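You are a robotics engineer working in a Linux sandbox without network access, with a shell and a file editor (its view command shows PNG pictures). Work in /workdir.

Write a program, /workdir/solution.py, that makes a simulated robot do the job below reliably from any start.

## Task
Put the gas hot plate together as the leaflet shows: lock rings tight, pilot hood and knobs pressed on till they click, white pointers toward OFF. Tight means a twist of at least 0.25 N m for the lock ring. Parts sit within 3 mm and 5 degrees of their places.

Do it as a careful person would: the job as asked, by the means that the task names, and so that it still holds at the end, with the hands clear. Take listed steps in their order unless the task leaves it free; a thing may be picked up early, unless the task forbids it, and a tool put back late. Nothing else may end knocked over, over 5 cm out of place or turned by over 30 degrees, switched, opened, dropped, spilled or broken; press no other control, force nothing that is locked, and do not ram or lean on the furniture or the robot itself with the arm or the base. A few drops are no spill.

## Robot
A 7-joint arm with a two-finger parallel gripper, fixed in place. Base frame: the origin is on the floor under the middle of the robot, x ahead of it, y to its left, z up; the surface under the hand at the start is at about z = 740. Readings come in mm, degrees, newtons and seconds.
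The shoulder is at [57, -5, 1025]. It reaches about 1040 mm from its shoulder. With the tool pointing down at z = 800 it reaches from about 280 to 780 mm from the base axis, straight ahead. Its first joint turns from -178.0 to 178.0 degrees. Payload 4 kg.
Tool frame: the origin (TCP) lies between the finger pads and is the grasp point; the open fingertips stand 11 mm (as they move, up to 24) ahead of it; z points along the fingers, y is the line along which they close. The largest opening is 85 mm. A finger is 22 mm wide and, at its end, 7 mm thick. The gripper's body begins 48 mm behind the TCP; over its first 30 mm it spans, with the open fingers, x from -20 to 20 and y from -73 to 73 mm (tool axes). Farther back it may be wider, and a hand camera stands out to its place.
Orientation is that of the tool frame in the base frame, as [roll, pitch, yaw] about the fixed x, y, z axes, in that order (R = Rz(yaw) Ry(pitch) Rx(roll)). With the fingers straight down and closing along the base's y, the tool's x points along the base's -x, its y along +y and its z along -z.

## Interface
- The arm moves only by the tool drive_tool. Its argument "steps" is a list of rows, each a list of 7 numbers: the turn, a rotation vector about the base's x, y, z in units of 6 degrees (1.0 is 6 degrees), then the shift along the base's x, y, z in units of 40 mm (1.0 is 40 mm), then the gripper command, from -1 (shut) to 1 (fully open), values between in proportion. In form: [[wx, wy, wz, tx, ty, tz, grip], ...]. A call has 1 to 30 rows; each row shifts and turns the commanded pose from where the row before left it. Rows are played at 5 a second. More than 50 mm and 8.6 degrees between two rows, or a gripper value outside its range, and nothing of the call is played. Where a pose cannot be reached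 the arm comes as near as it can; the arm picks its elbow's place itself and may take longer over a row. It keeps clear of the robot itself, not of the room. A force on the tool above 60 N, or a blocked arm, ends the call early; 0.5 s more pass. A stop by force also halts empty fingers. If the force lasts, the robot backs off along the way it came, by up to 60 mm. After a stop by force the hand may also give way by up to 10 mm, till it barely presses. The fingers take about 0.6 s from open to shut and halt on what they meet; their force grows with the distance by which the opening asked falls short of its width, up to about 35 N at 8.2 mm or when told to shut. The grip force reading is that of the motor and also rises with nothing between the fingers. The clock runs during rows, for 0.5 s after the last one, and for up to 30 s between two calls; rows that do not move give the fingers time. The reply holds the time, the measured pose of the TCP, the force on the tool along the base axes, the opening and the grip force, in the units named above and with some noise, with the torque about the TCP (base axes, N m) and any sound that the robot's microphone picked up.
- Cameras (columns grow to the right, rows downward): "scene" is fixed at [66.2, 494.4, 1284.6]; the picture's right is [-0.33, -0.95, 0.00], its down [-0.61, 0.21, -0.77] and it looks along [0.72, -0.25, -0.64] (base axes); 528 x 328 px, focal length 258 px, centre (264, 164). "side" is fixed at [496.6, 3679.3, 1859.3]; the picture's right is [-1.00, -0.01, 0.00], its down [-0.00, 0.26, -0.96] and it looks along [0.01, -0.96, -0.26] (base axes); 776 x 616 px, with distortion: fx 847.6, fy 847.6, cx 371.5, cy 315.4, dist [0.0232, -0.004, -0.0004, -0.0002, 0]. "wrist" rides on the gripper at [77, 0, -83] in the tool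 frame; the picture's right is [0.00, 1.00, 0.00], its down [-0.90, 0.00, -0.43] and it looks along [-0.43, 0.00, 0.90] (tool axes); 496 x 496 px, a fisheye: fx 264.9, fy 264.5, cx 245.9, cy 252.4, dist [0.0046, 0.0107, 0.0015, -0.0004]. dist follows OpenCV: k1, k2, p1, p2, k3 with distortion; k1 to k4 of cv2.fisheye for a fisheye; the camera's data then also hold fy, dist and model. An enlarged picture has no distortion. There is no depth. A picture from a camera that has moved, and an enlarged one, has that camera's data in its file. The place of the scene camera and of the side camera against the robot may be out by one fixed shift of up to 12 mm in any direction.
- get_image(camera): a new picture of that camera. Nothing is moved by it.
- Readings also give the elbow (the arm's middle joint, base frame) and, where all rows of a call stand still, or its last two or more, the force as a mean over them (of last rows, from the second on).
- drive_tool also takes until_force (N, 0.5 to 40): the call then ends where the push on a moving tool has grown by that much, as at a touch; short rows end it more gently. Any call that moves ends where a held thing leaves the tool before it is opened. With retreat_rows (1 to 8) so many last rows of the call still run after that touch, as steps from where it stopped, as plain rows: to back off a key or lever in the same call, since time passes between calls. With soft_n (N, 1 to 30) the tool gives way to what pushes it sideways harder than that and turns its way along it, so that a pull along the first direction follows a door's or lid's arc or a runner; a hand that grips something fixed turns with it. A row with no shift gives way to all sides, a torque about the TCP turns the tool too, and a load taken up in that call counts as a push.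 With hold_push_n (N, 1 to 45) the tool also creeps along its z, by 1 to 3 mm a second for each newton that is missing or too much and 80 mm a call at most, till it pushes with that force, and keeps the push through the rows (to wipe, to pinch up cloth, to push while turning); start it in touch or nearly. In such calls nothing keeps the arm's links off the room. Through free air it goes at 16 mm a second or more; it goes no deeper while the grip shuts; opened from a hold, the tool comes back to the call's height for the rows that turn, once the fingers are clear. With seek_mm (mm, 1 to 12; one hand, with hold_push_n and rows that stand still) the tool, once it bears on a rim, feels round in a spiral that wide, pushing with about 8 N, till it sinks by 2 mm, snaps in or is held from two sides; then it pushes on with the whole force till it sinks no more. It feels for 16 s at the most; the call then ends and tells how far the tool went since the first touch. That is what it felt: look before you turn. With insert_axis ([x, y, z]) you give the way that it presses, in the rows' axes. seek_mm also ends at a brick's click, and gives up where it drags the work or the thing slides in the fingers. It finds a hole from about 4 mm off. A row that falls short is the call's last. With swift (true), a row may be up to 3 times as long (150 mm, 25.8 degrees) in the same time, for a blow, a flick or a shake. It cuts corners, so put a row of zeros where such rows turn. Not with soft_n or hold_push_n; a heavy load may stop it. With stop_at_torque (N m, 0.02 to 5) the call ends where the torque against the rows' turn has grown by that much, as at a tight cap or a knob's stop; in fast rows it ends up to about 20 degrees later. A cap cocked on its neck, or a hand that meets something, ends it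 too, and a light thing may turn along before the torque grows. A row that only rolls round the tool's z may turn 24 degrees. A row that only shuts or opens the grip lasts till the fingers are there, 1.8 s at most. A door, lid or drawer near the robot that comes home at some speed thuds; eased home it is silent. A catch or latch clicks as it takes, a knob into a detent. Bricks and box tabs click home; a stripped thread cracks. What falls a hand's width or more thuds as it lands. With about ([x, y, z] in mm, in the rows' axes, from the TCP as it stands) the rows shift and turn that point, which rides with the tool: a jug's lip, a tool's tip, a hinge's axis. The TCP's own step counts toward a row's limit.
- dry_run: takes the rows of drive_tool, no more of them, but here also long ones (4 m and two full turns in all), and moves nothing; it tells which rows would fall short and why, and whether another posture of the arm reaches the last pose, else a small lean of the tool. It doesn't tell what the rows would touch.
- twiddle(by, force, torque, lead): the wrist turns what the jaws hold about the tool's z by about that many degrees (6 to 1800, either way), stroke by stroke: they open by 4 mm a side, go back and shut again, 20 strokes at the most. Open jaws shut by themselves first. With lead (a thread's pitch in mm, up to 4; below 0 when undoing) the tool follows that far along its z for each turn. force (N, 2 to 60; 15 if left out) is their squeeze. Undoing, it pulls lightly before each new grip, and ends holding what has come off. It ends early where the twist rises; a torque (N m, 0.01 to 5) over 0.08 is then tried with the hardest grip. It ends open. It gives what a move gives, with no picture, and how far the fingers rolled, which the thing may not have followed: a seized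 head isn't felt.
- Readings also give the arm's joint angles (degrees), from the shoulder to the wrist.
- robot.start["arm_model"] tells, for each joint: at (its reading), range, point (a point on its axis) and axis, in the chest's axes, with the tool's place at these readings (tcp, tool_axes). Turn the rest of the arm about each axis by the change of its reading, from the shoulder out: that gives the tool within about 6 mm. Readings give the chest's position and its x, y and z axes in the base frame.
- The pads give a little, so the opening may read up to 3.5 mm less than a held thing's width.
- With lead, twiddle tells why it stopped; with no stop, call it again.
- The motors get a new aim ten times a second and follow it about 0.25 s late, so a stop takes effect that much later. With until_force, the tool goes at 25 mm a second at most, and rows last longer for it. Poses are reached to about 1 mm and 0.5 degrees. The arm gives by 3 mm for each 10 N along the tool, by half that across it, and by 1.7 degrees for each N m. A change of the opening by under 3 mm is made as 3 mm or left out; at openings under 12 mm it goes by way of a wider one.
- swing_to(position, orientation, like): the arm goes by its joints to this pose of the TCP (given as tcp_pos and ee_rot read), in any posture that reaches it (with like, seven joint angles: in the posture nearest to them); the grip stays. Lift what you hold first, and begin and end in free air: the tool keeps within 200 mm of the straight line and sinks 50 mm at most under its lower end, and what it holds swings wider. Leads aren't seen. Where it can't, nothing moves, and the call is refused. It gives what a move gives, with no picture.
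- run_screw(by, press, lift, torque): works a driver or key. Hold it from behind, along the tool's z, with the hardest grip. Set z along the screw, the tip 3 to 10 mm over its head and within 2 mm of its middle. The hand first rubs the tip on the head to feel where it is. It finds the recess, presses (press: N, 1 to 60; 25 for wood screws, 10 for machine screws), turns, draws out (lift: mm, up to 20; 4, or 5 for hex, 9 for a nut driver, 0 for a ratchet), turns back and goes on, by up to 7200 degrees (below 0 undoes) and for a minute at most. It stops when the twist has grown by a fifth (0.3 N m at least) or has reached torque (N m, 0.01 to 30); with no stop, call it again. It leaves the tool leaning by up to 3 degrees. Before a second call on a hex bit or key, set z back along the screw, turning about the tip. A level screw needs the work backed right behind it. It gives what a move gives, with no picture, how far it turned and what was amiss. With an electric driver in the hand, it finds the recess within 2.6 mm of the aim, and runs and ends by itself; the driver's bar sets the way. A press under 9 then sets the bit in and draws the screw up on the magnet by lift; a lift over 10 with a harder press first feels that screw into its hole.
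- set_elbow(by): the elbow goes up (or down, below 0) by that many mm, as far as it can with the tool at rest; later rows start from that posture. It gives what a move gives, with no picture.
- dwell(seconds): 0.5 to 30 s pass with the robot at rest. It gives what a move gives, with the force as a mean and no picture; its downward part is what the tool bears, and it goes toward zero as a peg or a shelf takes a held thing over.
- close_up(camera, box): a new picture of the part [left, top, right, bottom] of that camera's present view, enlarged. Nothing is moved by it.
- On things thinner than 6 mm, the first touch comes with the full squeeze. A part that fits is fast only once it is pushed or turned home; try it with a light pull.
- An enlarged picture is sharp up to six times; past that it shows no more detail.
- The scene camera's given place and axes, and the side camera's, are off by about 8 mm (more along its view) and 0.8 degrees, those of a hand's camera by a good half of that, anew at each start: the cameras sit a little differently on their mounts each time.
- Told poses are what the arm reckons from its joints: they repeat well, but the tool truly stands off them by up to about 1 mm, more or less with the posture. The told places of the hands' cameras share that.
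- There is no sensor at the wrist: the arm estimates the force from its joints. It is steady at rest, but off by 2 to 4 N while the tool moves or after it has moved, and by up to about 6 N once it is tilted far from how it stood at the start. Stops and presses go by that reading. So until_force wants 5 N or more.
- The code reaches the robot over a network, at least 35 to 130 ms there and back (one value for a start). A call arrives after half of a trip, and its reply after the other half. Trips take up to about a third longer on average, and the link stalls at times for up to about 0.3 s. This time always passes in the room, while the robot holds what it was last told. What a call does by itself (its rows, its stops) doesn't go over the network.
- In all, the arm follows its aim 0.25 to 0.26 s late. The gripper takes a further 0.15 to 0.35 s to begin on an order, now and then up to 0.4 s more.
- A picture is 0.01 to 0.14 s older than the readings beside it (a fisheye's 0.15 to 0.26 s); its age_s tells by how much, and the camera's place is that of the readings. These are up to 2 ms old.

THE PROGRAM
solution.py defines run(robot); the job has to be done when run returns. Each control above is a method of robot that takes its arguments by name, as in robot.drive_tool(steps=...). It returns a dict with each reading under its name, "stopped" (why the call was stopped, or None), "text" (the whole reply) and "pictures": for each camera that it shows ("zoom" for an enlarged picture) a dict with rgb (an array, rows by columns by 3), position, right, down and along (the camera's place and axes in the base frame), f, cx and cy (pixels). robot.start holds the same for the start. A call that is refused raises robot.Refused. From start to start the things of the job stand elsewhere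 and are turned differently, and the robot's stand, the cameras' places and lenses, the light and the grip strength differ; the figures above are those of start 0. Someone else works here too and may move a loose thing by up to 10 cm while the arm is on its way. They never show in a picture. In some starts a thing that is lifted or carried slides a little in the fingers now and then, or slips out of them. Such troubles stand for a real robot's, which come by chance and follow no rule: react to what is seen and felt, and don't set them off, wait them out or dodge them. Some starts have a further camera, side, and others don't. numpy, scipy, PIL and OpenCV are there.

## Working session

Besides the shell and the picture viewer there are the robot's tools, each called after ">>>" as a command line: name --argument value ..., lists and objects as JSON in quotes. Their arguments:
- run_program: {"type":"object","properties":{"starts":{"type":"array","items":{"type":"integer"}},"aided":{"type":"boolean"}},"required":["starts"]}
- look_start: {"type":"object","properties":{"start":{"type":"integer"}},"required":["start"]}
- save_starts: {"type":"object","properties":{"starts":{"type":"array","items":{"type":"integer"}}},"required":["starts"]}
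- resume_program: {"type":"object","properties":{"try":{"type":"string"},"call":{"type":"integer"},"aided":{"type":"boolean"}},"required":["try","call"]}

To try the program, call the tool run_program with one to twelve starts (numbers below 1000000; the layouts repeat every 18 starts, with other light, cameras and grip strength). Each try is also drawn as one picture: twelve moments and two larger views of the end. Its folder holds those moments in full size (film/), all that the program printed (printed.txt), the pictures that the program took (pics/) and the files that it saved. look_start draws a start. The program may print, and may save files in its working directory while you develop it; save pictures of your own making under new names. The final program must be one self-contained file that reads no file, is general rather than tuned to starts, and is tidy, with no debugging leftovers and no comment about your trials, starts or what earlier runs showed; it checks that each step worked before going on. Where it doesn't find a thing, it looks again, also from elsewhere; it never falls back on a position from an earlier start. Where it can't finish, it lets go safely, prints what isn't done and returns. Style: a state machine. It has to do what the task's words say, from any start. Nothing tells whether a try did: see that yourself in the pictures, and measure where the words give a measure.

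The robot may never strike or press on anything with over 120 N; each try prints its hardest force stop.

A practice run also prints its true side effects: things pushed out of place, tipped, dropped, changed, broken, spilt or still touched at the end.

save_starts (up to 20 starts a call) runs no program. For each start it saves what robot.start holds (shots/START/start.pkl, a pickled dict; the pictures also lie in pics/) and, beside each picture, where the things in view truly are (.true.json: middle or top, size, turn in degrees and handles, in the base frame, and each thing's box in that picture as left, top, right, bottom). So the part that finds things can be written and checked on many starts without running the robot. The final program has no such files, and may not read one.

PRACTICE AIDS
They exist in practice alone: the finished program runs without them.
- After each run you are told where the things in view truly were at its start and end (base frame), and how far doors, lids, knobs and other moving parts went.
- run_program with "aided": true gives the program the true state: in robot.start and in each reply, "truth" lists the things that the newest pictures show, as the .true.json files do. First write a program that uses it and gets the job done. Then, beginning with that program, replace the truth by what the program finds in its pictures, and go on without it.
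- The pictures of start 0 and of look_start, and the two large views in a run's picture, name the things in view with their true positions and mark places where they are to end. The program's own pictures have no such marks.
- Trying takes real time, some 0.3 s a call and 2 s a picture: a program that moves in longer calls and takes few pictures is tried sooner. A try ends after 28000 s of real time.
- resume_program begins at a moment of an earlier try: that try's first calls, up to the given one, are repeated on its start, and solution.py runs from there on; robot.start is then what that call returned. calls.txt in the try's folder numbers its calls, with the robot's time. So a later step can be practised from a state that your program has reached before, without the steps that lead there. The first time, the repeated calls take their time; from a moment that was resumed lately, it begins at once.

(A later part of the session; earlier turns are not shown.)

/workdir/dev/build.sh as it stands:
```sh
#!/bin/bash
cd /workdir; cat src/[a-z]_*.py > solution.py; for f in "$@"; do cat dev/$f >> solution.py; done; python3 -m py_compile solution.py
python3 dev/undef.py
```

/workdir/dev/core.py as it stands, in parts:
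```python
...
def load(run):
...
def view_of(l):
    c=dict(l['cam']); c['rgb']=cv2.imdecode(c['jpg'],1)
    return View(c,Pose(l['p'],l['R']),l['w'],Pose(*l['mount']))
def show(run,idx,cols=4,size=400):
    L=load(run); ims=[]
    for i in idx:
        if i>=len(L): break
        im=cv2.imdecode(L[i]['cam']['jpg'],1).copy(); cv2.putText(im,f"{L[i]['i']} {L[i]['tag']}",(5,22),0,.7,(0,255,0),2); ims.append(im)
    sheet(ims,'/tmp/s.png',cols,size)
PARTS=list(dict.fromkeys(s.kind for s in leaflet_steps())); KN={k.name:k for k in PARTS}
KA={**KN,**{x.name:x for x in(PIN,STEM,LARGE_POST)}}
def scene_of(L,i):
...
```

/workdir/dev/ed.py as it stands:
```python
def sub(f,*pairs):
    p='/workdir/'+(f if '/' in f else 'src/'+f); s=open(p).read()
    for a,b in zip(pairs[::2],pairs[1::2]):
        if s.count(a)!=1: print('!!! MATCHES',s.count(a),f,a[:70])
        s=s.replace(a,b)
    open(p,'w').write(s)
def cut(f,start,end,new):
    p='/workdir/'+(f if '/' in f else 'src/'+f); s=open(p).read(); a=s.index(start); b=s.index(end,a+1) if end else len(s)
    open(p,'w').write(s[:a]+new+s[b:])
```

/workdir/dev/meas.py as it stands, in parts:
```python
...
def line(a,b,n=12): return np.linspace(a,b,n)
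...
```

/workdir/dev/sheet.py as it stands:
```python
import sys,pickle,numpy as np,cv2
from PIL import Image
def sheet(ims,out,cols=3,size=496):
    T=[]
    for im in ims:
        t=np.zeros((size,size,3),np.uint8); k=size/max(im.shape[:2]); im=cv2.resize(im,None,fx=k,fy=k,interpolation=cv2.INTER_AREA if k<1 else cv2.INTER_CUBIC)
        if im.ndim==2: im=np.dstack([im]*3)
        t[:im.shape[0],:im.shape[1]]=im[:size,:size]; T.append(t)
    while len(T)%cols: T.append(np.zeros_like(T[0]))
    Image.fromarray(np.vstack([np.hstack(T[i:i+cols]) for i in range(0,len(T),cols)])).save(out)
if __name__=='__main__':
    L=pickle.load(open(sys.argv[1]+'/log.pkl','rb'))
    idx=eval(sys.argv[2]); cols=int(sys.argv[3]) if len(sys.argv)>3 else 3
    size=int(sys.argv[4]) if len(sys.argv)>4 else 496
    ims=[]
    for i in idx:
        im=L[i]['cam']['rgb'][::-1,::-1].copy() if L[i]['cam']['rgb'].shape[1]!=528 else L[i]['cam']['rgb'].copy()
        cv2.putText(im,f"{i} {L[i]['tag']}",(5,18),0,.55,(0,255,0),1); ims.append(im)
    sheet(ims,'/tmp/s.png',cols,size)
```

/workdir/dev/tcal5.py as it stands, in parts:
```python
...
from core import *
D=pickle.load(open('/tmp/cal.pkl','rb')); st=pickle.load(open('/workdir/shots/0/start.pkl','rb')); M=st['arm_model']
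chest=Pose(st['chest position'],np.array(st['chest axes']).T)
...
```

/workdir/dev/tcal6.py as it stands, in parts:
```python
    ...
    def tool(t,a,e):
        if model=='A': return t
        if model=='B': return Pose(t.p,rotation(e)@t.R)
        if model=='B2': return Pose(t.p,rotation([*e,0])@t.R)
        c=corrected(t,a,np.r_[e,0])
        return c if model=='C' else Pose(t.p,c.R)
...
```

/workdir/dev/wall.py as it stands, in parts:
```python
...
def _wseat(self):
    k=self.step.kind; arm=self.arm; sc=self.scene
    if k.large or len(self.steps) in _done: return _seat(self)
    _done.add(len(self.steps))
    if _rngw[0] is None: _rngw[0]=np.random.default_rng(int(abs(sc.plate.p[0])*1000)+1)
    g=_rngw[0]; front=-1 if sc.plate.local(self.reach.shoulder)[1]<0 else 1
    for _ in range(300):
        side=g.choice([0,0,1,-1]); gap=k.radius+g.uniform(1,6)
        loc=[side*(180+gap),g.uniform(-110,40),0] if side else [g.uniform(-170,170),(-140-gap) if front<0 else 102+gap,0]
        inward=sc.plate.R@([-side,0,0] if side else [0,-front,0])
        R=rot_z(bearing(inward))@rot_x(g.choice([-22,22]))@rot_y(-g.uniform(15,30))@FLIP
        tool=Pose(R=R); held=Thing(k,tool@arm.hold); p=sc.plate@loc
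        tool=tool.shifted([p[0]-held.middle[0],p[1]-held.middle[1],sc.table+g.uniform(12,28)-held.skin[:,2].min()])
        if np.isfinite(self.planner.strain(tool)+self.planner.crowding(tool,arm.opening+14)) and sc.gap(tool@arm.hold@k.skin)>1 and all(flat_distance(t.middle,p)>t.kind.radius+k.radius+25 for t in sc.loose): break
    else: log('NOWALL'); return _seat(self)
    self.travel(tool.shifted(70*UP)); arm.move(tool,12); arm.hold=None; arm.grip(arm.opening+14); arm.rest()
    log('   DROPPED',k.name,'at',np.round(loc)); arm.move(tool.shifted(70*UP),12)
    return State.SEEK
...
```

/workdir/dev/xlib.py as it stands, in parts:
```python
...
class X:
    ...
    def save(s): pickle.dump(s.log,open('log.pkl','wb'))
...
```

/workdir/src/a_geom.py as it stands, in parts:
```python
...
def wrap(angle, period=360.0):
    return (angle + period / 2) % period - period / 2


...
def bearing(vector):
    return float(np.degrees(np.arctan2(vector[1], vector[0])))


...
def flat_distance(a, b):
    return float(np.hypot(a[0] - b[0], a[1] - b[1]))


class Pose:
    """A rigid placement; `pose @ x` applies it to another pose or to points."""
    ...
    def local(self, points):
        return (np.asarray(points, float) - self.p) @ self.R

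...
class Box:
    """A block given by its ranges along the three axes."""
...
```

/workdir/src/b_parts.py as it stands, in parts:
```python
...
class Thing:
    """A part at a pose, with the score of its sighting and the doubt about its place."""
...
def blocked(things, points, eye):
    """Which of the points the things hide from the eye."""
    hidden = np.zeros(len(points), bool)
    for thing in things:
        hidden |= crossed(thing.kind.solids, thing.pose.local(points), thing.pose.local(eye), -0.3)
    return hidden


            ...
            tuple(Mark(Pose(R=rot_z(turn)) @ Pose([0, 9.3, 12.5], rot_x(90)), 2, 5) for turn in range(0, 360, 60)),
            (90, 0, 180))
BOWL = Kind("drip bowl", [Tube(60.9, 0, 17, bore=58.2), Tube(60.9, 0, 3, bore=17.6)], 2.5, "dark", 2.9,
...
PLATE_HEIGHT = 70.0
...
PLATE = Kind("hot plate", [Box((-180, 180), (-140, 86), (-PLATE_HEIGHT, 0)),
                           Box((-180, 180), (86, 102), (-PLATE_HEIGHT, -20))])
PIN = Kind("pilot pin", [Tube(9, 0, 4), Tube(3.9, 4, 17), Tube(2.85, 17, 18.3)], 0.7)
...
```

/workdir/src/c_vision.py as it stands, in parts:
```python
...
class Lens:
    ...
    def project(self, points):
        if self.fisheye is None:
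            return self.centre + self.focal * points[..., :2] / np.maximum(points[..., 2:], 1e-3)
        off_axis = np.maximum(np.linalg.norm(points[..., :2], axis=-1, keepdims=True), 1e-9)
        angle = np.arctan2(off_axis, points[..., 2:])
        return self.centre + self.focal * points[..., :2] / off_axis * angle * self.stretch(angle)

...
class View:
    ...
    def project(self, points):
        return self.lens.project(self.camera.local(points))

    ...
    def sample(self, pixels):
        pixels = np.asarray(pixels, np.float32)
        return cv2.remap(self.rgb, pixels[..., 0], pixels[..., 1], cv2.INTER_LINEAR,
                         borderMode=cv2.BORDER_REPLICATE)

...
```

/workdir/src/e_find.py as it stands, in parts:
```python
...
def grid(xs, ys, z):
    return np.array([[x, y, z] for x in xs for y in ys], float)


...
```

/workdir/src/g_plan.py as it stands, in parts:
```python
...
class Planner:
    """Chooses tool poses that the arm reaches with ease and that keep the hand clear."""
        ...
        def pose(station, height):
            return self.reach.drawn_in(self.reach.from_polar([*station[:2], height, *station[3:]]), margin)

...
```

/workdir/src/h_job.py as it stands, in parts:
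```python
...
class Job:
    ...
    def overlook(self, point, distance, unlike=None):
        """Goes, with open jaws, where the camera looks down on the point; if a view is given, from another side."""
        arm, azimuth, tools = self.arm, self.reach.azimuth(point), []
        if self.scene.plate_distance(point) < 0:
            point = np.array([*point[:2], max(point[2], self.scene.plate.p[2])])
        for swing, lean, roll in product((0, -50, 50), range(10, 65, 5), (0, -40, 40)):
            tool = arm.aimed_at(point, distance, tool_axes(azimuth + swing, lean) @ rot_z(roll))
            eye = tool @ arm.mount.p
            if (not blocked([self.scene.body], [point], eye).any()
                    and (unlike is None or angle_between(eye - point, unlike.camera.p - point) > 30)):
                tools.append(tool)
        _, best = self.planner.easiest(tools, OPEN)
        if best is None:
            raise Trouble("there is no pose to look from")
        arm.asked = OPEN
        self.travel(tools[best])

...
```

```bash
cd /workdir/dev; python3 dsumm.py 032 200; grep -c RESCUE ../runs/032*/out.txt; grep -h -B3 -A2 -E "GIVEUP" ../runs/032*/out.txt | cut -c1-170 | head -30
```

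```text
== 032_start103 ['FINISH  #879 t=1581.8']
   HOOD [p24 s0.33 t0/44 f738 e3] SURVEY [p42 s0.32 t94/44 f738 e1] SURVEY -> GIVEUP pilot hood
   RING [p83 s0.97 t0/0 f740 e1] FIT0:6 -> CHECK lock ring
   RING [p99 s0.96 t0/0 f740 e0] FIT0:2 -> CHECK lock ring
   HEAD [p114 s1.02 t0/0 f740 e1] FIT0:5 -> CHECK large burner head
   HEAD [p130 s0.69 t0/0 f740 e0] FIT0:9 -> CHECK small burner head
   CAP [p146 s0.94 t0/0 f740 e1] FIT0:1 !ner_cap_is_not_where_it_was [p151 s0.95 t0/0 f740 e1] FIT0:2 -> CHECK large burner cap
   CAP [p167 s0.89 t4/4 f738 e1] FIT0:5 -> CHECK small burner cap
   KNOB [p199 s0.79 t0/0 f740 e1] A0:43 [p205 s0.84 t0/0 f740 e1] FIT0:0 -> CHECK gas knob
== 032_start112 ['FINISH  #852 t=1505.4']
   HOOD [p20 s0.34 t180/90 f738 e2] [p23 s0.26 t89/90 f738 e102] [p26 s0.16 t90/90 f738 e129] SURVEY [p31 s0.35 t0/90 f738 e3] SURVEY -> GIVEUP pilot hood
   RING [p59 s0.94 t22/22 f736 e0] A22:4 [p65 s0.98 t0/0 f740 e1] FIT0:0 -> CHECK lock ring
   RING [p81 s0.96 t0/0 f740 e1] FIT0:4 !ck_ring_is_not_where_it_was [p86 s0.92 t0/0 f740 e1] FIT0:5 -> CHECK lock ring
   HEAD [p101 s0.87 t1/0 f740 e1] FIT0:4 -> CHECK large burner head
   HEAD [p117 s0.79 t42/42 f726 e0] FIT0:4 -> CHECK small burner head
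   CAP [p133 s0.70 t0/0 f740 e0] FIT0:7 -> CHECK large burner cap
   CAP [p149 s0.95 t0/0 f740 e1] FIT0:5 -> CHECK small burner cap
   KNOB [p181 s0.76 t1/0 f740 e1] FIT0:10 -> CHECK gas knob
   KNOB [p197 s0.68 t37/38 f736 e1] FIT0:13 !oes_not_sit_well_in_fingers [p204 s0.79 t0/0 f740 e1] FIT0:4 -> CHECK gas knob
== 032_start114 ['FINISH  #835 t=1527.6']
   HOOD [p27 s0.24 t180/None fNone e99] [p30 s0.21 t90/None fNone e99] [p33 s0.19 t180/None fNone e99] [p36 s0.19 t90/None fNone e99] SURVEY [p41 s0.65 t0/0 f740 e2] FIT0:11 -> CHECK pilot hood
   RING [p72 s0.55 t0/0 f740 e1] FIT0:4 -> CHECK lock ring
   RING [p88 s0.58 t0/0 f740 e1] FIT0:2 -> CHECK lock ring
   HEAD [p103 s0.56 t0/0 f740 e1] FIT0:3 -> CHECK large burner head
   HEAD [p119 s0.59 t0/0 f740 e1] FIT0:7 -> CHECK small burner head
   CAP [p135 s0.70 t4/0 f740 e0] FIT0:1 -> CHECK large burner cap
   CAP [p151 s0.61 t11/0 f740 e1] FIT0:6 -> CHECK small burner cap
   KNOB [p183 s0.57 t0/0 f740 e1] FIT0:3 -> CHECK gas knob
   KNOB [p199 s0.55 t0/0 f740 e1] FIT0:10 -> CHECK gas knob
== 032_start115 ['FINISH  #941 t=1793.0']
   HOOD [p31 s0.59 t0/0 f740 e1] A0:7 [p37 s0.59 t4/0 f740 e2] FIT0:1 -> CHECK pilot hood
   RING [p68 s0.97 t0/0 f740 e1] FIT0:2 !ck_ring_is_not_where_it_was [p73 s0.85 t0/0 f740 e1] FIT0:3 -> CHECK lock ring
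   RING [p89 s0.74 t2/0 f740 e1] FIT0:4 -> CHECK lock ring
   HEAD [p104 s0.70 t4/0 f740 e1] FIT0:1 -> CHECK large burner head
   HEAD [p120 s0.62 t8/0 f740 e1] FIT0:11 !oes_not_sit_well_in_fingers [p126 s0.64 t0/0 f740 e0] FIT0:0 -> CHECK small burner head
   CAP [p142 s0.58 t2/3 f738 e1] FIT0:8 -> CHECK large burner cap
   CAP [p158 s0.67 t0/0 f740 e0] FIT0:3 !ner_cap_is_not_where_it_was [p163 s0.66 t0/0 f740 e0] FIT0:3 -> CHECK small burner cap
   KNOB [p195 s0.62 t131/131 f731 e0] A131:20 [p201 s0.56 t132/131 f731 e1] A45:18 [p207 s0.78 t0/0 f740 e2] FIT0:4 -> CHECK gas knob
   KNOB [p223 s0.69 t0/0 f740 e1] FIT0:2 -> CHECK gas knob
../runs/032_start103/out.txt:0
../runs/032_start112/out.txt:1
../runs/032_start114/out.txt:0
../runs/032_start115/out.txt:2
   pic 42 TUMBLED s0.32 d [ 0.4 -0.   5.3] turn [-38.7 -25.9   2.5] tilt 94.4 err [-0.6 -0.6  0.3] true yaw -113.0 tilt 44 foot 738.0
SURVEY pilot hood #138 t=210.0
   loose [('ring', 0.99), ('head', 0.96), ('bowl', 0.91), ('knob', 0.86), ('ring', 0.96), ('head', 0.96), ('cap', 0.95), ('cap', 0.94), ('hood', 0.78), ('knob', 0.93), ('
GIVEUP pilot hood
LOCATE drip bowl #183 t=278.8
   pic 59 examine s0.87 d [1.8 1.3 0.1] turn [-0.  0. -0.] tilt 0.0 err [0.3 0.5 0.9] true yaw -52.0 tilt 0 foot 740.0
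--
   pic 31 TUMBLED s0.35 d [0.  6.2 2. ] turn [ 59.3 -83.  -83. ] tilt 0.0 err [-3.3 -0.2  1.7] true yaw -94.0 tilt 90 foot 738.0
SURVEY pilot hood #106 t=172.5
   loose [('ring', 0.97), ('head', 0.95), ('hood', 0.94), ('knob', 0.93), ('bowl', 0.87), ('ring', 1.0), ('cap', 0.98), ('grate', 0.81), ('cap', 0.94), ('head', 0.92), ('
GIVEUP pilot hood
LOCATE drip bowl #112 t=186.1
   pic 35 examine s0.77 d [ 2.3 -0.2  0.2] turn [ 0.  0. -0.] tilt 0.0 err [-0.1 -0.6  0.4] true yaw -89.0 tilt 0 foot 740.0
```

```bash
cd /workdir/dev; python3 - <<'E'
import sys; sys.path.insert(0,'/workdir/dev')
from core import *
ims=[]
for run,idx in ('032_start103',[22,23,24,41,42]),('032_start112',[18,19,20,30,31]),('032_start114',[39,40,41]),('032_start115',[30,31]):
    L=load(run)
    for i in idx:
        im=cv2.imdecode(L[i]['cam']['jpg'],1).copy(); cv2.putText(im,f"{run[-3:]} {i}",(5,22),0,.7,(0,255,0),2); ims.append(im)
sheet(ims,'/tmp/s.png',5,330)
E
```

```text
(no output)
```

View /tmp/s.png

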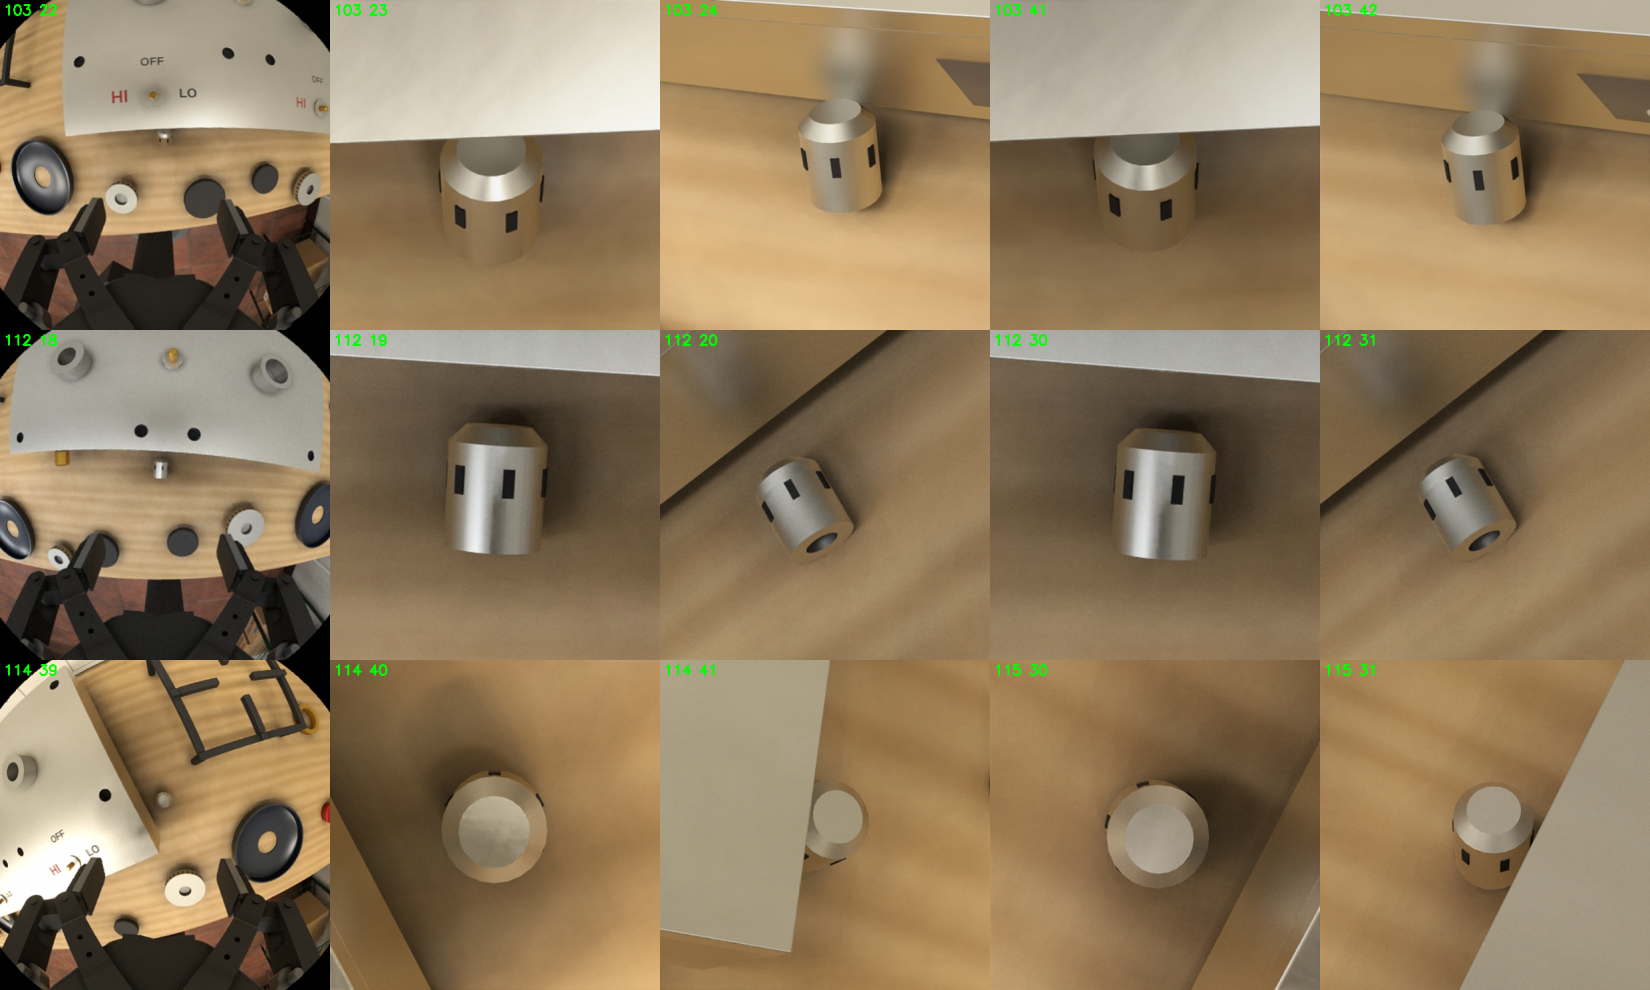

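```bash
cd /workdir/dev; cat ttumb.py; python3 - <<'E'
import sys; sys.path.insert(0,'/workdir/dev')
from core import *
ims=[]
for run,idx in ('032_start112',[18,29]),('030_start105',[0]),('030_start112',[0,7,15]),('030_start105',[7,15]):
    L=load(run)
    for i in idx:
        v=view_of(L[i]); st=[l['st'] for l in L if l['st']]
        if st: pl=Pose(*st[0]['plate'])
        else:
            d=pickle.load(open('/tmp/cal.pkl','rb'))[run[-3:]]; pl=Pose(*d['p']); v.camera=v.tool@Pose(*d['m'])
        # rectify on the rear wall's plane, and on the level z=-35
        xs=np.arange(-200,200,.5); 
        P=pl@np.stack([*np.meshgrid(xs,np.arange(140,60,-.5)),np.full((160,800),-35.)],-1)
        im=v.sample(v.project(P)).astype(np.uint8).copy()
        for x in range(-200,200,20): cv2.putText(im,str(x),(2*(x+200),10),0,.3,(0,255,0),1); cv2.line(im,(2*(x+200),0),(2*(x+200),20),(0,255,0),1)
        for y in (86,102): cv2.line(im,(0,2*(140-y)),(30,2*(140-y)),(0,255,0),1)
        ims.append(im)
from PIL import Image
Image.fromarray(np.vstack([np.hstack(ims[i:i+2]) for i in range(0,8,2)])).save('/tmp/s.png')
E
```

```text
import sys,time,re; sys.path.insert(0,'/workdir/dev')
from core import *
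from multiprocessing import Pool
cv2.setNumThreads(1); ONLY=""
if len(sys.argv)>2: exec(sys.argv[2])
def one(d):
    L=load(d); seen=[]; out=[]
    for m in re.finditer(r'pic (\d+) TUMBLED s(-?[\d.]+)',open(d+'/out.txt').read()):
        i=int(m[1]); a,b=L[i-1],L[i]; sc,reach=scene_of(L,i-1); n,p,R,s=a['st']['part']; k=KN[n]
        th=Thing(k,Pose(p,R),1,a['st'].get('doubt',12))
        for t in sc.of_kind(k):
            if flat_distance(t.middle,th.middle)<45: th=t
        t=min([t for t in b['truth'] if t['name']==n],key=lambda t:length(th.middle-t['centre']),default=None)
        if t is None or not re.search(ONLY,n) or flat_distance(th.middle,t['centre'])>k.extent+th.doubt+10 or seen.count(t['centre'])>1: continue
        seen.append(t['centre']); views=[view_of(l).behind([sc.body,*sc.fitted]) for l in (a,b)]
        t0=time.time(); levels=sc.levels(th)
        likely=sorted(likely_poses(views[0],th,k.tilts,levels,k.extent+th.doubt),key=lambda pose:sunk(k,pose,sc.plate)>.9)
        f=examine_tumbled(views,k,likely,levels,sc.plate); e=f.pose@k.middle-t['centre']; tl=f.pose.tilt
        if k is RING and (t['tilt']>90)!=(tl>90): tl=180-tl
        bad=length(e)>3.5 or abs(tl-t['tilt'])>6
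        out.append((n,f.support,bad,time.time()-t0,f"{d[-11:]} {i} {n[-9:]} s{f.support:.2f} (was {m[2]}) {np.round(e,1)} {tl:.0f}/{t['tilt']} z{t['foot_top_z'][0]}",[draw(v,k,f.pose,r=2) for v in views] if bad or f.support<.5 else []))
    return out
if __name__=='__main__':
    R=sum(Pool(2).map(one,[d[:-8] for d in sorted(glob.glob('/workdir/runs/'+sys.argv[1]+'/log.pkl'))],1),[])
    for r in R:
        if r[5]: print(r[4],'BAD'*int(r[2]))
    for n in KN:
        r=[x for x in R if x[0]==n and not x[2]]
        if r: print(n,len(r),'ok; supports',np.percentile([x[1] for x in r],[0,25,50]),'t',round(np.mean([x[3] for x in r])))
    ims=sum((r[5] for r in R),[])
    if ims: sheet(ims[:18],'/tmp/s.png',6,270)
```

View /tmp/s.png

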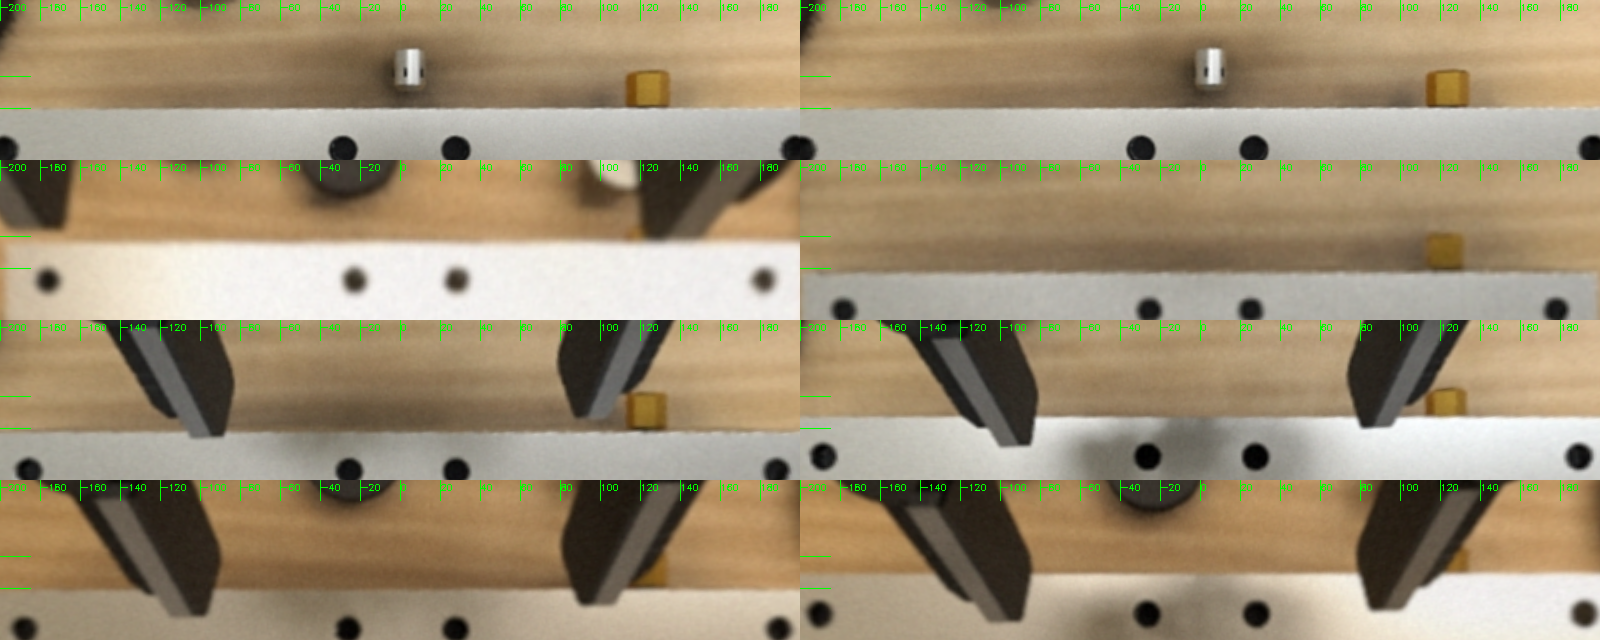

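```bash
cd /workdir/dev; python3 ttumb.py "0[23][0-9]_*" 'ONLY="hood"' 2>&1 | tail -12; python3 - <<'E'
from ed import *
sub('b_parts.py','Box((-180, 180), (86, 102), (-PLATE_HEIGHT, -20))','Box((110, 136), (86, 105), (-PLATE_HEIGHT, -20))','(90, 0, 180))','(90, 0, 45, 180))')
sub('h_job.py','''            if (not blocked([self.scene.body], [point], eye).any()
''','''            if (not blocked([self.scene.body], eye + grid((-30, 30), (-30, 30), 0), point).any()
''')
E
echo; python3 ttumb.py "0[23][0-9]_*" 'ONLY="hood"' 2>&1 | tail -12
```

```text
The above exception was the direct cause of the following exception:

Traceback (most recent call last):
  File "/workdir/dev/ttumb.py", line 24, in <module>
    R=sum(Pool(2).map(one,[d[:-8] for d in sorted(glob.glob('/workdir/runs/'+sys.argv[1]+'/log.pkl'))],1),[])
          ~~~~~~~~~~~^^^^^^^^^^^^^^^^^^^^^^^^^^^^^^^^^^^^^^^^^^^^^^^^^^^^^^^^^^^^^^^^^^^^^^^^^^^^^^^^^^^^
TypeError: 'NoneType' object is not iterable

The above exception was the direct cause of the following exception:

Traceback (most recent call last):
  File "/workdir/dev/ttumb.py", line 24, in <module>
    R=sum(Pool(2).map(one,[d[:-8] for d in sorted(glob.glob('/workdir/runs/'+sys.argv[1]+'/log.pkl'))],1),[])
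          ~~~~~~~~~~~^^^^^^^^^^^^^^^^^^^^^^^^^^^^^^^^^^^^^^^^^^^^^^^^^^^^^^^^^^^^^^^^^^^^^^^^^^^^^^^^^^^^
TypeError: 'NoneType' object is not iterable
```

```bash
cd /workdir/dev; sed -i "s/for t in b\['truth'\] if/for t in b['truth'] or [] if/" ttumb.py; timeout 550 python3 ttumb.py "0[123][0-9]_*" 'ONLY="hood"' 2>&1 | tail -14
```

```text
024_start86 50 ilot hood s0.46 (was 0.46) [-1.5 -1.7 -0.5] 2/12 z749.0 BAD
024_start86 55 ilot hood s0.45 (was 0.45) [-1.9 -2.2 -0.7] 1/13 z748.0 BAD
024_start86 59 ilot hood s0.47 (was 0.47) [-2.4 -1.9 -0.9] 3/13 z748.0 BAD
024_start86 80 ilot hood s0.49 (was 0.49) [-2.4 -2.2 -1.7] 2/13 z748.0 BAD
pilot hood 32 ok; supports [0.59 0.72 0.75] t 9
```

```bash
cd /workdir/dev; sed -i 's/else 102+gap/else 88+gap/; s/g.choice(\[-22,22\])/g.choice([-40,-25,25,40])/; s/g.uniform(12,28)/g.uniform(15,40)/' wall.py; ./build.sh dbg.py wall.py
```

```text
(no output)
```

>>> run_program --starts '[103,112,105,100]' --aided true

```text
start 103: the program ran to its end; ended at 1731 s after 873 calls; force stops 0; side effects: none; picture: runs/033_start103/film.png
truly, at the start (base frame, mm): gas hot plate middle [614.0, 311.0, 786.0], turned -51.0 degrees; drip bowl middle [295.0, 411.0, 748.0], turned -52.0 degrees; large burner head middle [541.0, 60.0, 752.0], turned -21.0 degrees; large burner cap middle [423.0, 197.0, 747.0], turned 103.0 degrees; pan grate middle [422.0, 607.0, 771.0], turned 124.0 degrees; drip bowl middle [746.0, 55.0, 748.0], turned -41.0 degrees; small burner head middle [361.0, 289.0, 752.0], turned -93.0 degrees; small burner cap middle [500.0, 141.0, 747.0], turned -16.0 degrees; pan grate middle [901.0, 173.0, 771.0], turned 122.0 degrees; lock ring middle [271.0, 644.0, 746.0], turned 132.0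 degrees; gas knob middle [236.0, 523.0, 753.0], turned -167.0 degrees; lock ring middle [991.0, -40.0, 746.0], turned 83.0 degrees; gas knob middle [654.0, -41.0, 753.0], turned -106.0 degrees; pilot hood middle [277.0, 287.0, 749.0], turned -115.0 degrees
truly, at the end (base frame, mm): gas hot plate middle [614.0, 312.0, 786.0], turned -51.0 degrees; drip bowl middle [569.0, 395.0, 818.0], turned -75.0 degrees; large burner head middle [570.0, 395.0, 832.0], turned -135.0 degrees; large burner cap middle [570.0, 394.0, 844.0], turned 73.0 degrees; pan grate middle [569.0, 394.0, 833.0], turned 129.0 degrees; drip bowl middle [686.0, 252.0, 818.0], turned -30.0 degrees; small burner head middle [687.0, 252.0, 832.0], turned -36.0 degrees; small burner cap middle [686.0, 252.0, 844.0], turned -18.0 degrees; pan grate middle [687.0, 251.0, 833.0], turned 129.0 degrees; lock ring middle [570.0, 394.0, 819.0], turned 36.0 degrees; gas knob middle [483.0, 323.0, 827.0], turned -51.0 degrees; lock ring middle [686.0, 252.0, 819.0], turned 52.0 degrees; gas knob middle [600.0, 181.0, 827.0], turned -51.0 degrees
LOCATE: the pilot hood lies where the hand cannot take it
LOCATE: the pilot hood lies where the hand cannot take it
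LOCATE: the pilot hood lies where the hand cannot take it
SEAT: no clear way was found
PICK: stopped in row 6: the held thing left the tool; the commanded pose is now the measured one
PICK: the small burner head does not sit well in the fingers
PICK: the large burner cap is not where it was
The hot plate is put together.

start 112: the program ran to its end; ended at 1576 s after 858 calls; force stops 0; side effects: none; picture: runs/033_start112/film.png
truly, at the start (base frame, mm): gas hot plate middle [741.0, -15.0, 786.0], turned 86.0 degrees; drip bowl middle [519.0, 281.0, 748.0], turned -85.0 degrees; large burner head middle [538.0, -116.0, 752.0], turned -64.0 degrees; large burner cap middle [497.0, 91.0, 747.0], turned -8.0 degrees; pan grate middle [766.0, 365.0, 771.0], turned -53.0 degrees; drip bowl middle [541.0, -286.0, 748.0], turned -89.0 degrees; small burner head middle [482.0, 163.0, 752.0], turned -83.0 degrees; small burner cap middle [514.0, -30.0, 747.0], turned -22.0 degrees; pan grate middle [755.0, -394.0, 771.0], turned 56.0 degrees; lock ring middle [614.0, 399.0, 746.0], turned -162.0 degrees; gas knob middle [495.0, 433.0, 753.0], turned 87.0 degrees; lock ring middle [546.0, -483.0, 746.0], turned 19.0 degrees; gas knob middle [536.0, -411.0, 753.0], turned 166.0 degrees; pilot hood middle [474.0, -193.0, 749.0], turned 52.0 degrees
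truly, at the end (base frame, mm): gas hot plate middle [741.0, -15.0, 786.0], turned 86.0 degrees; drip bowl middle [730.0, 78.0, 818.0], turned -117.0 degrees; large burner head middle [716.0, -106.0, 832.0], turned -88.0 degrees; large burner cap middle [717.0, -106.0, 844.0], turned 24.0 degrees; pan grate middle [730.0, 77.0, 833.0], turned -94.0 degrees; drip bowl middle [717.0, -106.0, 818.0], turned -76.0 degrees; small burner head middle [730.0, 77.0, 832.0], turned -172.0 degrees; small burner cap middle [730.0, 77.0, 844.0], turned -27.0 degrees; pan grate middle [717.0, -106.0, 833.0], turned 86.0 degrees; lock ring middle [798.0, 188.0, 746.0], turned 94.0 degrees; gas knob middle [841.0, 69.0, 827.0], turned 86.0 degrees; lock ring middle [716.0, -106.0, 819.0], turned 35.0 degrees; gas knob middle [828.0, -114.0, 827.0], turned 86.0 degrees; pilot hood middle [723.0, -14.0, 825.0], turned -167.0 degrees
LOCATE: the lock ring lies where the hand cannot take it
LOCATE: the lock ring lies where the hand cannot take it
LOCATE: the lock ring lies where the hand cannot take it
LOCATE: the lock ring lies where the hand cannot take it
LOCATE: the lock ring lies where the hand cannot take it
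LOCATE: the lock ring lies where the hand cannot take it
PICK: the large burner head is not where it was
PICK: the small burner head is not where it was
PICK: the small burner head does not sit well in the fingers
The hot plate is put together.

start 105: the program ran to its end; ended at 1844 s after 892 calls; force stops 0; side effects: none; picture: runs/033_start105/film.png
truly, at the start (base frame, mm): gas hot plate middle [595.0, 26.0, 786.0], turned 91.0 degrees; drip bowl middle [432.0, 316.0, 748.0], turned -93.0 degrees; large burner head middle [393.0, -165.0, 752.0], turned -176.0 degrees; large burner cap middle [416.0, -3.0, 747.0], turned -90.0 degrees; pan grate middle [750.0, 360.0, 771.0], turned 161.0 degrees; drip bowl middle [450.0, -307.0, 748.0], turned -11.0 degrees; small burner head middle [422.0, 142.0, 752.0], turned 33.0 degrees; small burner cap middle [402.0, -84.0, 747.0], turned 94.0 degrees; pan grate middle [685.0, -285.0, 771.0], turned 96.0 degrees; lock ring middle [564.0, 333.0, 746.0], turned 11.0 degrees; gas knob middle [572.0, 471.0, 753.0], turned -64.0 degrees; lock ring middle [440.0, -430.0, 746.0], turned 33.0 degrees; gas knob middle [526.0, -480.0, 753.0], turned 9.0 degrees; pilot hood middle [363.0, -8.0, 749.0], turned 6.0 degrees
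truly, at the end (base frame, mm): gas hot plate middle [595.0, 26.0, 786.0], turned 91.0 degrees; drip bowl middle [576.0, 118.0, 818.0], turned -124.0 degrees; large burner head middle [579.0, -67.0, 832.0], turned 27.0 degrees; large burner cap middle [580.0, -66.0, 844.0], turned -123.0 degrees; pan grate middle [576.0, 117.0, 833.0], turned 91.0 degrees; drip bowl middle [579.0, -67.0, 818.0], turned 20.0 degrees; small burner head middle [576.0, 117.0, 832.0], turned 126.0 degrees; small burner cap middle [576.0, 117.0, 844.0], turned 105.0 degrees; pan grate middle [578.0, -67.0, 833.0], turned 91.0 degrees; lock ring middle [576.0, 118.0, 819.0], turned -20.0 degrees; gas knob middle [494.0, 307.0, 757.0], turned 169.0 degrees; lock ring middle [579.0, -66.0, 819.0], turned 36.0 degrees; gas knob middle [691.0, -64.0, 827.0], turned 91.0 degrees; pilot hood middle [577.0, 26.0, 825.0], turned 167.0 degrees
PICK: the lock ring is not where it was
PICK: the small burner head does not sit well in the fingers
LOCATE: the gas knob lies where the hand cannot take it
The hot plate is put together.

start 100: the program ran to its end; ended at 1915 s after 890 calls; force stops 0; side effects: none; picture: runs/033_start100/film.png
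truly, at the start (base frame, mm): gas hot plate middle [488.0, -438.0, 786.0], turned -140.0 degrees; drip bowl middle [607.0, -80.0, 748.0], turned -139.0 degrees; large burner head middle [235.0, -412.0, 752.0], turned -135.0 degrees; large burner cap middle [407.0, -238.0, 747.0], turned -145.0 degrees; pan grate middle [730.0, -240.0, 771.0], turned 20.0 degrees; drip bowl middle [201.0, -556.0, 748.0], turned -112.0 degrees; small burner head middle [502.0, -168.0, 752.0], turned -119.0 degrees; small burner cap middle [287.0, -357.0, 747.0], turned 15.0 degrees; pan grate middle [295.0, -716.0, 771.0], turned -40.0 degrees; lock ring middle [915.0, -176.0, 746.0], turned 58.0 degrees; gas knob middle [731.0, -8.0, 753.0], turned -150.0 degrees; lock ring middle [17.0, -690.0, 746.0], turned -94.0 degrees; gas knob middle [116.0, -720.0, 753.0], turned -61.0 degrees; pilot hood middle [332.0, -291.0, 749.0], turned -13.0 degrees
truly, at the end (base frame, mm): gas hot plate middle [488.0, -438.0, 786.0], turned -140.0 degrees; drip bowl middle [429.0, -510.0, 818.0], turned 171.0 degrees; large burner head middle [570.0, -392.0, 832.0], turned -11.0 degrees; large burner cap middle [571.0, -392.0, 844.0], turned -150.0 degrees; pan grate middle [569.0, -392.0, 833.0], turned -50.0 degrees; drip bowl middle [570.0, -392.0, 818.0], turned -86.0 degrees; small burner head middle [429.0, -511.0, 832.0], turned -148.0 degrees; small burner cap middle [430.0, -511.0, 844.0], turned 23.0 degrees; pan grate middle [430.0, -511.0, 833.0], turned -50.0 degrees; lock ring middle [570.0, -392.0, 819.0], turned 43.0 degrees; gas knob middle [498.0, -307.0, 827.0], turned -140.0 degrees; lock ring middle [429.0, -511.0, 819.0], turned 128.0 degrees; gas knob middle [357.0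, -425.0, 827.0], turned -140.0 degrees; pilot hood middle [374.0, -359.0, 749.0], turned 59.0 degrees
LOCATE: the pilot hood lies where the hand cannot take it
LOCATE: the pilot hood lies where the hand cannot take it
LOCATE: the pilot hood lies where the hand cannot take it
LOCATE: the pilot hood lies where the hand cannot take it
LOCATE: the pilot hood lies where the hand cannot take it
LOCATE: the pilot hood lies where the hand cannot take it
PICK: the lock ring is not where it was
PICK: the fingers met something
PICK: the lock ring is not where it was
PICK: the fingers met something
PICK: the large burner cap is not where it was
PICK: stopped in row 4: the held thing left the tool; the commanded pose is now the measured one
The hot plate is put together.
```

```bash
cd /workdir/dev; python3 dsumm.py 033 200; grep -h RESCUE ../runs/033*/out.txt
```

```text
== 033_start100 ['FINISH  #888 t=1911.7']
   HOOD [p22 s0.81 t90/90 f738 e1] !s_where_hand_cannot_take_it [p25 s0.63 t88/90 f738 e2] !s_where_hand_cannot_take_it [p28 s0.65 t90/90 f738 e1] !s_where_hand_cannot_take_it [p31 s0.67 t88/90 f738 e0]  -> GIVEUP pilot hood
   RING [p63 s0.81 t0/0 f740 e1] FIT0:2 !ck_ring_is_not_where_it_was [p68 s0.78 t0/0 f740 e1] FIT0:3 !fingers_met_something [p72 s0.78 t0/0 f740 e1] FIT0:4 !ck_ring_is_not_where_it_was [p77 s0.82 t0/0 f7 -> CHECK lock ring
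   RING [p97 s0.97 t0/0 f740 e1] FIT0:4 -> CHECK lock ring
   HEAD [p112 s0.97 t0/0 f740 e1] FIT0:5 -> CHECK large burner head
   HEAD [p128 s0.85 t0/0 f740 e0] FIT0:7 -> CHECK small burner head
   CAP [p144 s0.70 t2/2 f739 e1] FIT0:6 !ner_cap_is_not_where_it_was [p149 s0.64 t1/2 f739 e1] FIT0:6 -> CHECK large burner cap
   CAP [p165 s0.89 t1/0 f740 e1] FIT0:4 -> CHECK small burner cap
   KNOB [p197 s0.75 t1/0 f740 e1] FIT0:9 -> CHECK gas knob
   KNOB [p213 s0.81 t0/0 f740 e1] FIT0:5 !ed_pose_is_now_measured_one [p216 s0.61 t0/0 f740 e1] FIT0:5 -> CHECK gas knob
== 033_start103 ['FINISH  #871 t=1727.5']
   HOOD [p25 s0.21 t48/0 f740 e158] [p28 s0.22 t92/0 f740 e186] [p31 s0.27 t0/0 f740 e118] [p34 s0.79 t0/0 f740 e0] !s_where_hand_cannot_take_it [p37 s0.88 t0/0 f740 e0] !s_where_hand_cannot_take_it [p40 -> GIVEUP pilot hood
   RING [p80 s0.97 t0/0 f740 e0] FIT0:0 -> CHECK lock ring
   HEAD [p95 s0.93 t0/0 f740 e0] FIT0:5 !ed_pose_is_now_measured_one SEEK [p102 s1.00 t0/0 f740 e0] FIT0:4 -> CHECK large burner head
   HEAD [p118 s0.92 t43/43 f725 e0] A43:7 !oes_not_sit_well_in_fingers [p124 s0.88 t43/43 f725 e0] FIT0:4 -> CHECK small burner head
   CAP [p140 s0.98 t0/0 f740 e0] FIT0:5 !ner_cap_is_not_where_it_was [p145 s0.95 t1/0 f740 e1] FIT0:5 -> CHECK large burner cap
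   CAP [p161 s0.98 t0/0 f740 e0] FIT0:5 -> CHECK small burner cap
   KNOB [p193 s0.85 t0/0 f740 e0] A0:5 [p199 s0.86 t0/0 f740 e0] FIT0:0 -> CHECK gas knob
   KNOB [p215 s0.91 t0/0 f740 e1] FIT0:11 -> CHECK gas knob
== 033_start105 ['FINISH  #891 t=1831.8']
   HOOD [p28 s0.75 t90/90 f738 e1] FIT0:26 -> CHECK pilot hood
   RING [p59 s0.84 t1/0 f740 e1] FIT0:3 -> CHECK lock ring
   RING [p75 s0.91 t0/0 f740 e0] FIT0:2 !ck_ring_is_not_where_it_was [p80 s0.95 t0/0 f740 e0] FIT0:3 -> CHECK lock ring
   HEAD [p95 s0.95 t0/0 f740 e0] FIT0:2 -> CHECK large burner head
   HEAD [p111 s0.76 t42/42 f728 e0] A42:5 !oes_not_sit_well_in_fingers [p117 s0.74 t42/42 f728 e0] FIT0:3 -> CHECK small burner head
   CAP [p133 s0.81 t1/0 f740 e0] FIT0:8 -> CHECK large burner cap
   CAP [p149 s0.86 t1/0 f740 e1] FIT0:7 -> CHECK small burner cap
   KNOB [p181 s0.83 t0/0 f740 e1] FIT0:6 -> CHECK gas knob
   KNOB [p203 s0.69 t103/103 f730 e0] !s_where_hand_cannot_take_it [p206 s0.71 t103/103 f730 e0] A103:45 [p212 s0.24 t136/103 f730 e4] SURVEY [p218 s0.24 t135/103 f730 e4] SURVEY -> GIVEUP gas knob
== 033_start112 ['FINISH  #856 t=1572.2']
   HOOD [p20 s0.76 t90/90 f738 e1] A90:7 [p26 s0.75 t90/90 f738 e1] FIT0:14 -> CHECK pilot hood
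   RING [p57 s0.93 t0/0 f740 e1] FIT0:4 -> CHECK lock ring
   RING [p73 s0.98 t0/0 f740 e0] !s_where_hand_cannot_take_it [p76 s1.00 t0/0 f740 e0] !s_where_hand_cannot_take_it [p79 s0.97 t0/0 f740 e0] !s_where_hand_cannot_take_it [p82 s1.00 t0/0 f740 e0] !s_where -> GIVEUP lock ring
   HEAD [p103 s0.96 t0/0 f740 e0] FIT0:7 -> CHECK large burner head
   HEAD [p119 s0.84 t42/42 f728 e1] A42:4 !er_head_is_not_where_it_was [p124 s0.93 t42/42 f728 e1] A42:5 !oes_not_sit_well_in_fingers [p130 s0.85 t42/42 f728 e1] FIT0:3 -> CHECK small burner head
   CAP [p146 s1.00 t0/0 f740 e1] FIT0:2 -> CHECK large burner cap
   CAP [p162 s0.95 t0/0 f740 e1] FIT0:6 -> CHECK small burner cap
   KNOB [p194 s0.83 t0/0 f740 e1] FIT0:3 -> CHECK gas knob
   KNOB [p210 s0.83 t0/0 f740 e0] FIT0:7 -> CHECK gas knob
   RESCUE False
   RESCUE False
   RESCUE False
   RESCUE False
   RESCUE False
   RESCUE False
   RESCUE False
   RESCUE False
   RESCUE False
   RESCUE True
   RESCUE True
   RESCUE False
   RESCUE True
   RESCUE False
   RESCUE False
   RESCUE False
   RESCUE False
   RESCUE False
   RESCUE False
   RESCUE True
   RESCUE True
```

```bash
cd /workdir/dev; cat > t2.py <<'E'
import sys,time; sys.path.insert(0,'/workdir/dev')
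from core import *
ims=[]
for run,i in ('033_start100',22),('033_start103',34),('033_start112',73),('033_start105',203),('033_start105',212):
    L=load(run); sc,reach=scene_of(L,i+1); pl=Planner(sc,reach)
    a,p,R,_=L[i+1]['st']['part']; part=Thing(KA[a],Pose(p,R)); 
    print(run,a,sc.plate.local(part.middle),'tilt %.0f axis %.0f'%(part.pose.tilt,wrap(bearing(part.pose.R[:,2])-sc.plate.yaw)),'radius %.0f'%flat_distance(part.middle,reach.shoulder),[(t.kind.name,np.round(sc.plate.local(t.middle))) for t in sc.loose if flat_distance(t.middle,part.middle)<130+t.kind.radius])
    ims+=[cv2.imdecode(L[j]['cam']['jpg'],1) for j in (i-2,i-1,i)]
sheet(ims,'/tmp/s.png',6,270)
E
python3 t2.py
```

```text
033_start100 pilot hood [  34.62 -152.94  -62.15] tilt 90 axis 107 radius 476 [('large burner head', array([ 180., -203.,  -58.])), ('small burner cap', array([ 102., -208.,  -63.])), ('large burner cap', array([ -67., -223.,  -63.])), ('pilot hood', array([  35., -153.,  -62.]))]
033_start103 pilot hood [196.68 -45.93 -59.  ] tilt 0 axis 30 radius 673 [('drip bowl', array([ 323., -107.,  -62.])), ('pan grate', array([289., 115., -39.])), ('pilot hood', array([197., -46., -59.]))]
033_start112 lock ring [207.28 -59.95 -63.99] tilt 0 axis 46 radius 761 [('pan grate', array([382., -15., -39.])), ('lock ring', array([207., -60., -64.]))]
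033_start105 gas knob [  4.   113.4  -53.65] tilt 103 axis 179 radius 405 [('gas knob', array([  4., 113., -54.]))]Traceback (most recent call last):
  File "/workdir/dev/t2.py", line 6, in <module>
    a,p,R,_=L[i+1]['st']['part']; part=Thing(KA[a],Pose(p,R));
    ^^^^^^^
TypeError: cannot unpack non-iterable NoneType object
```

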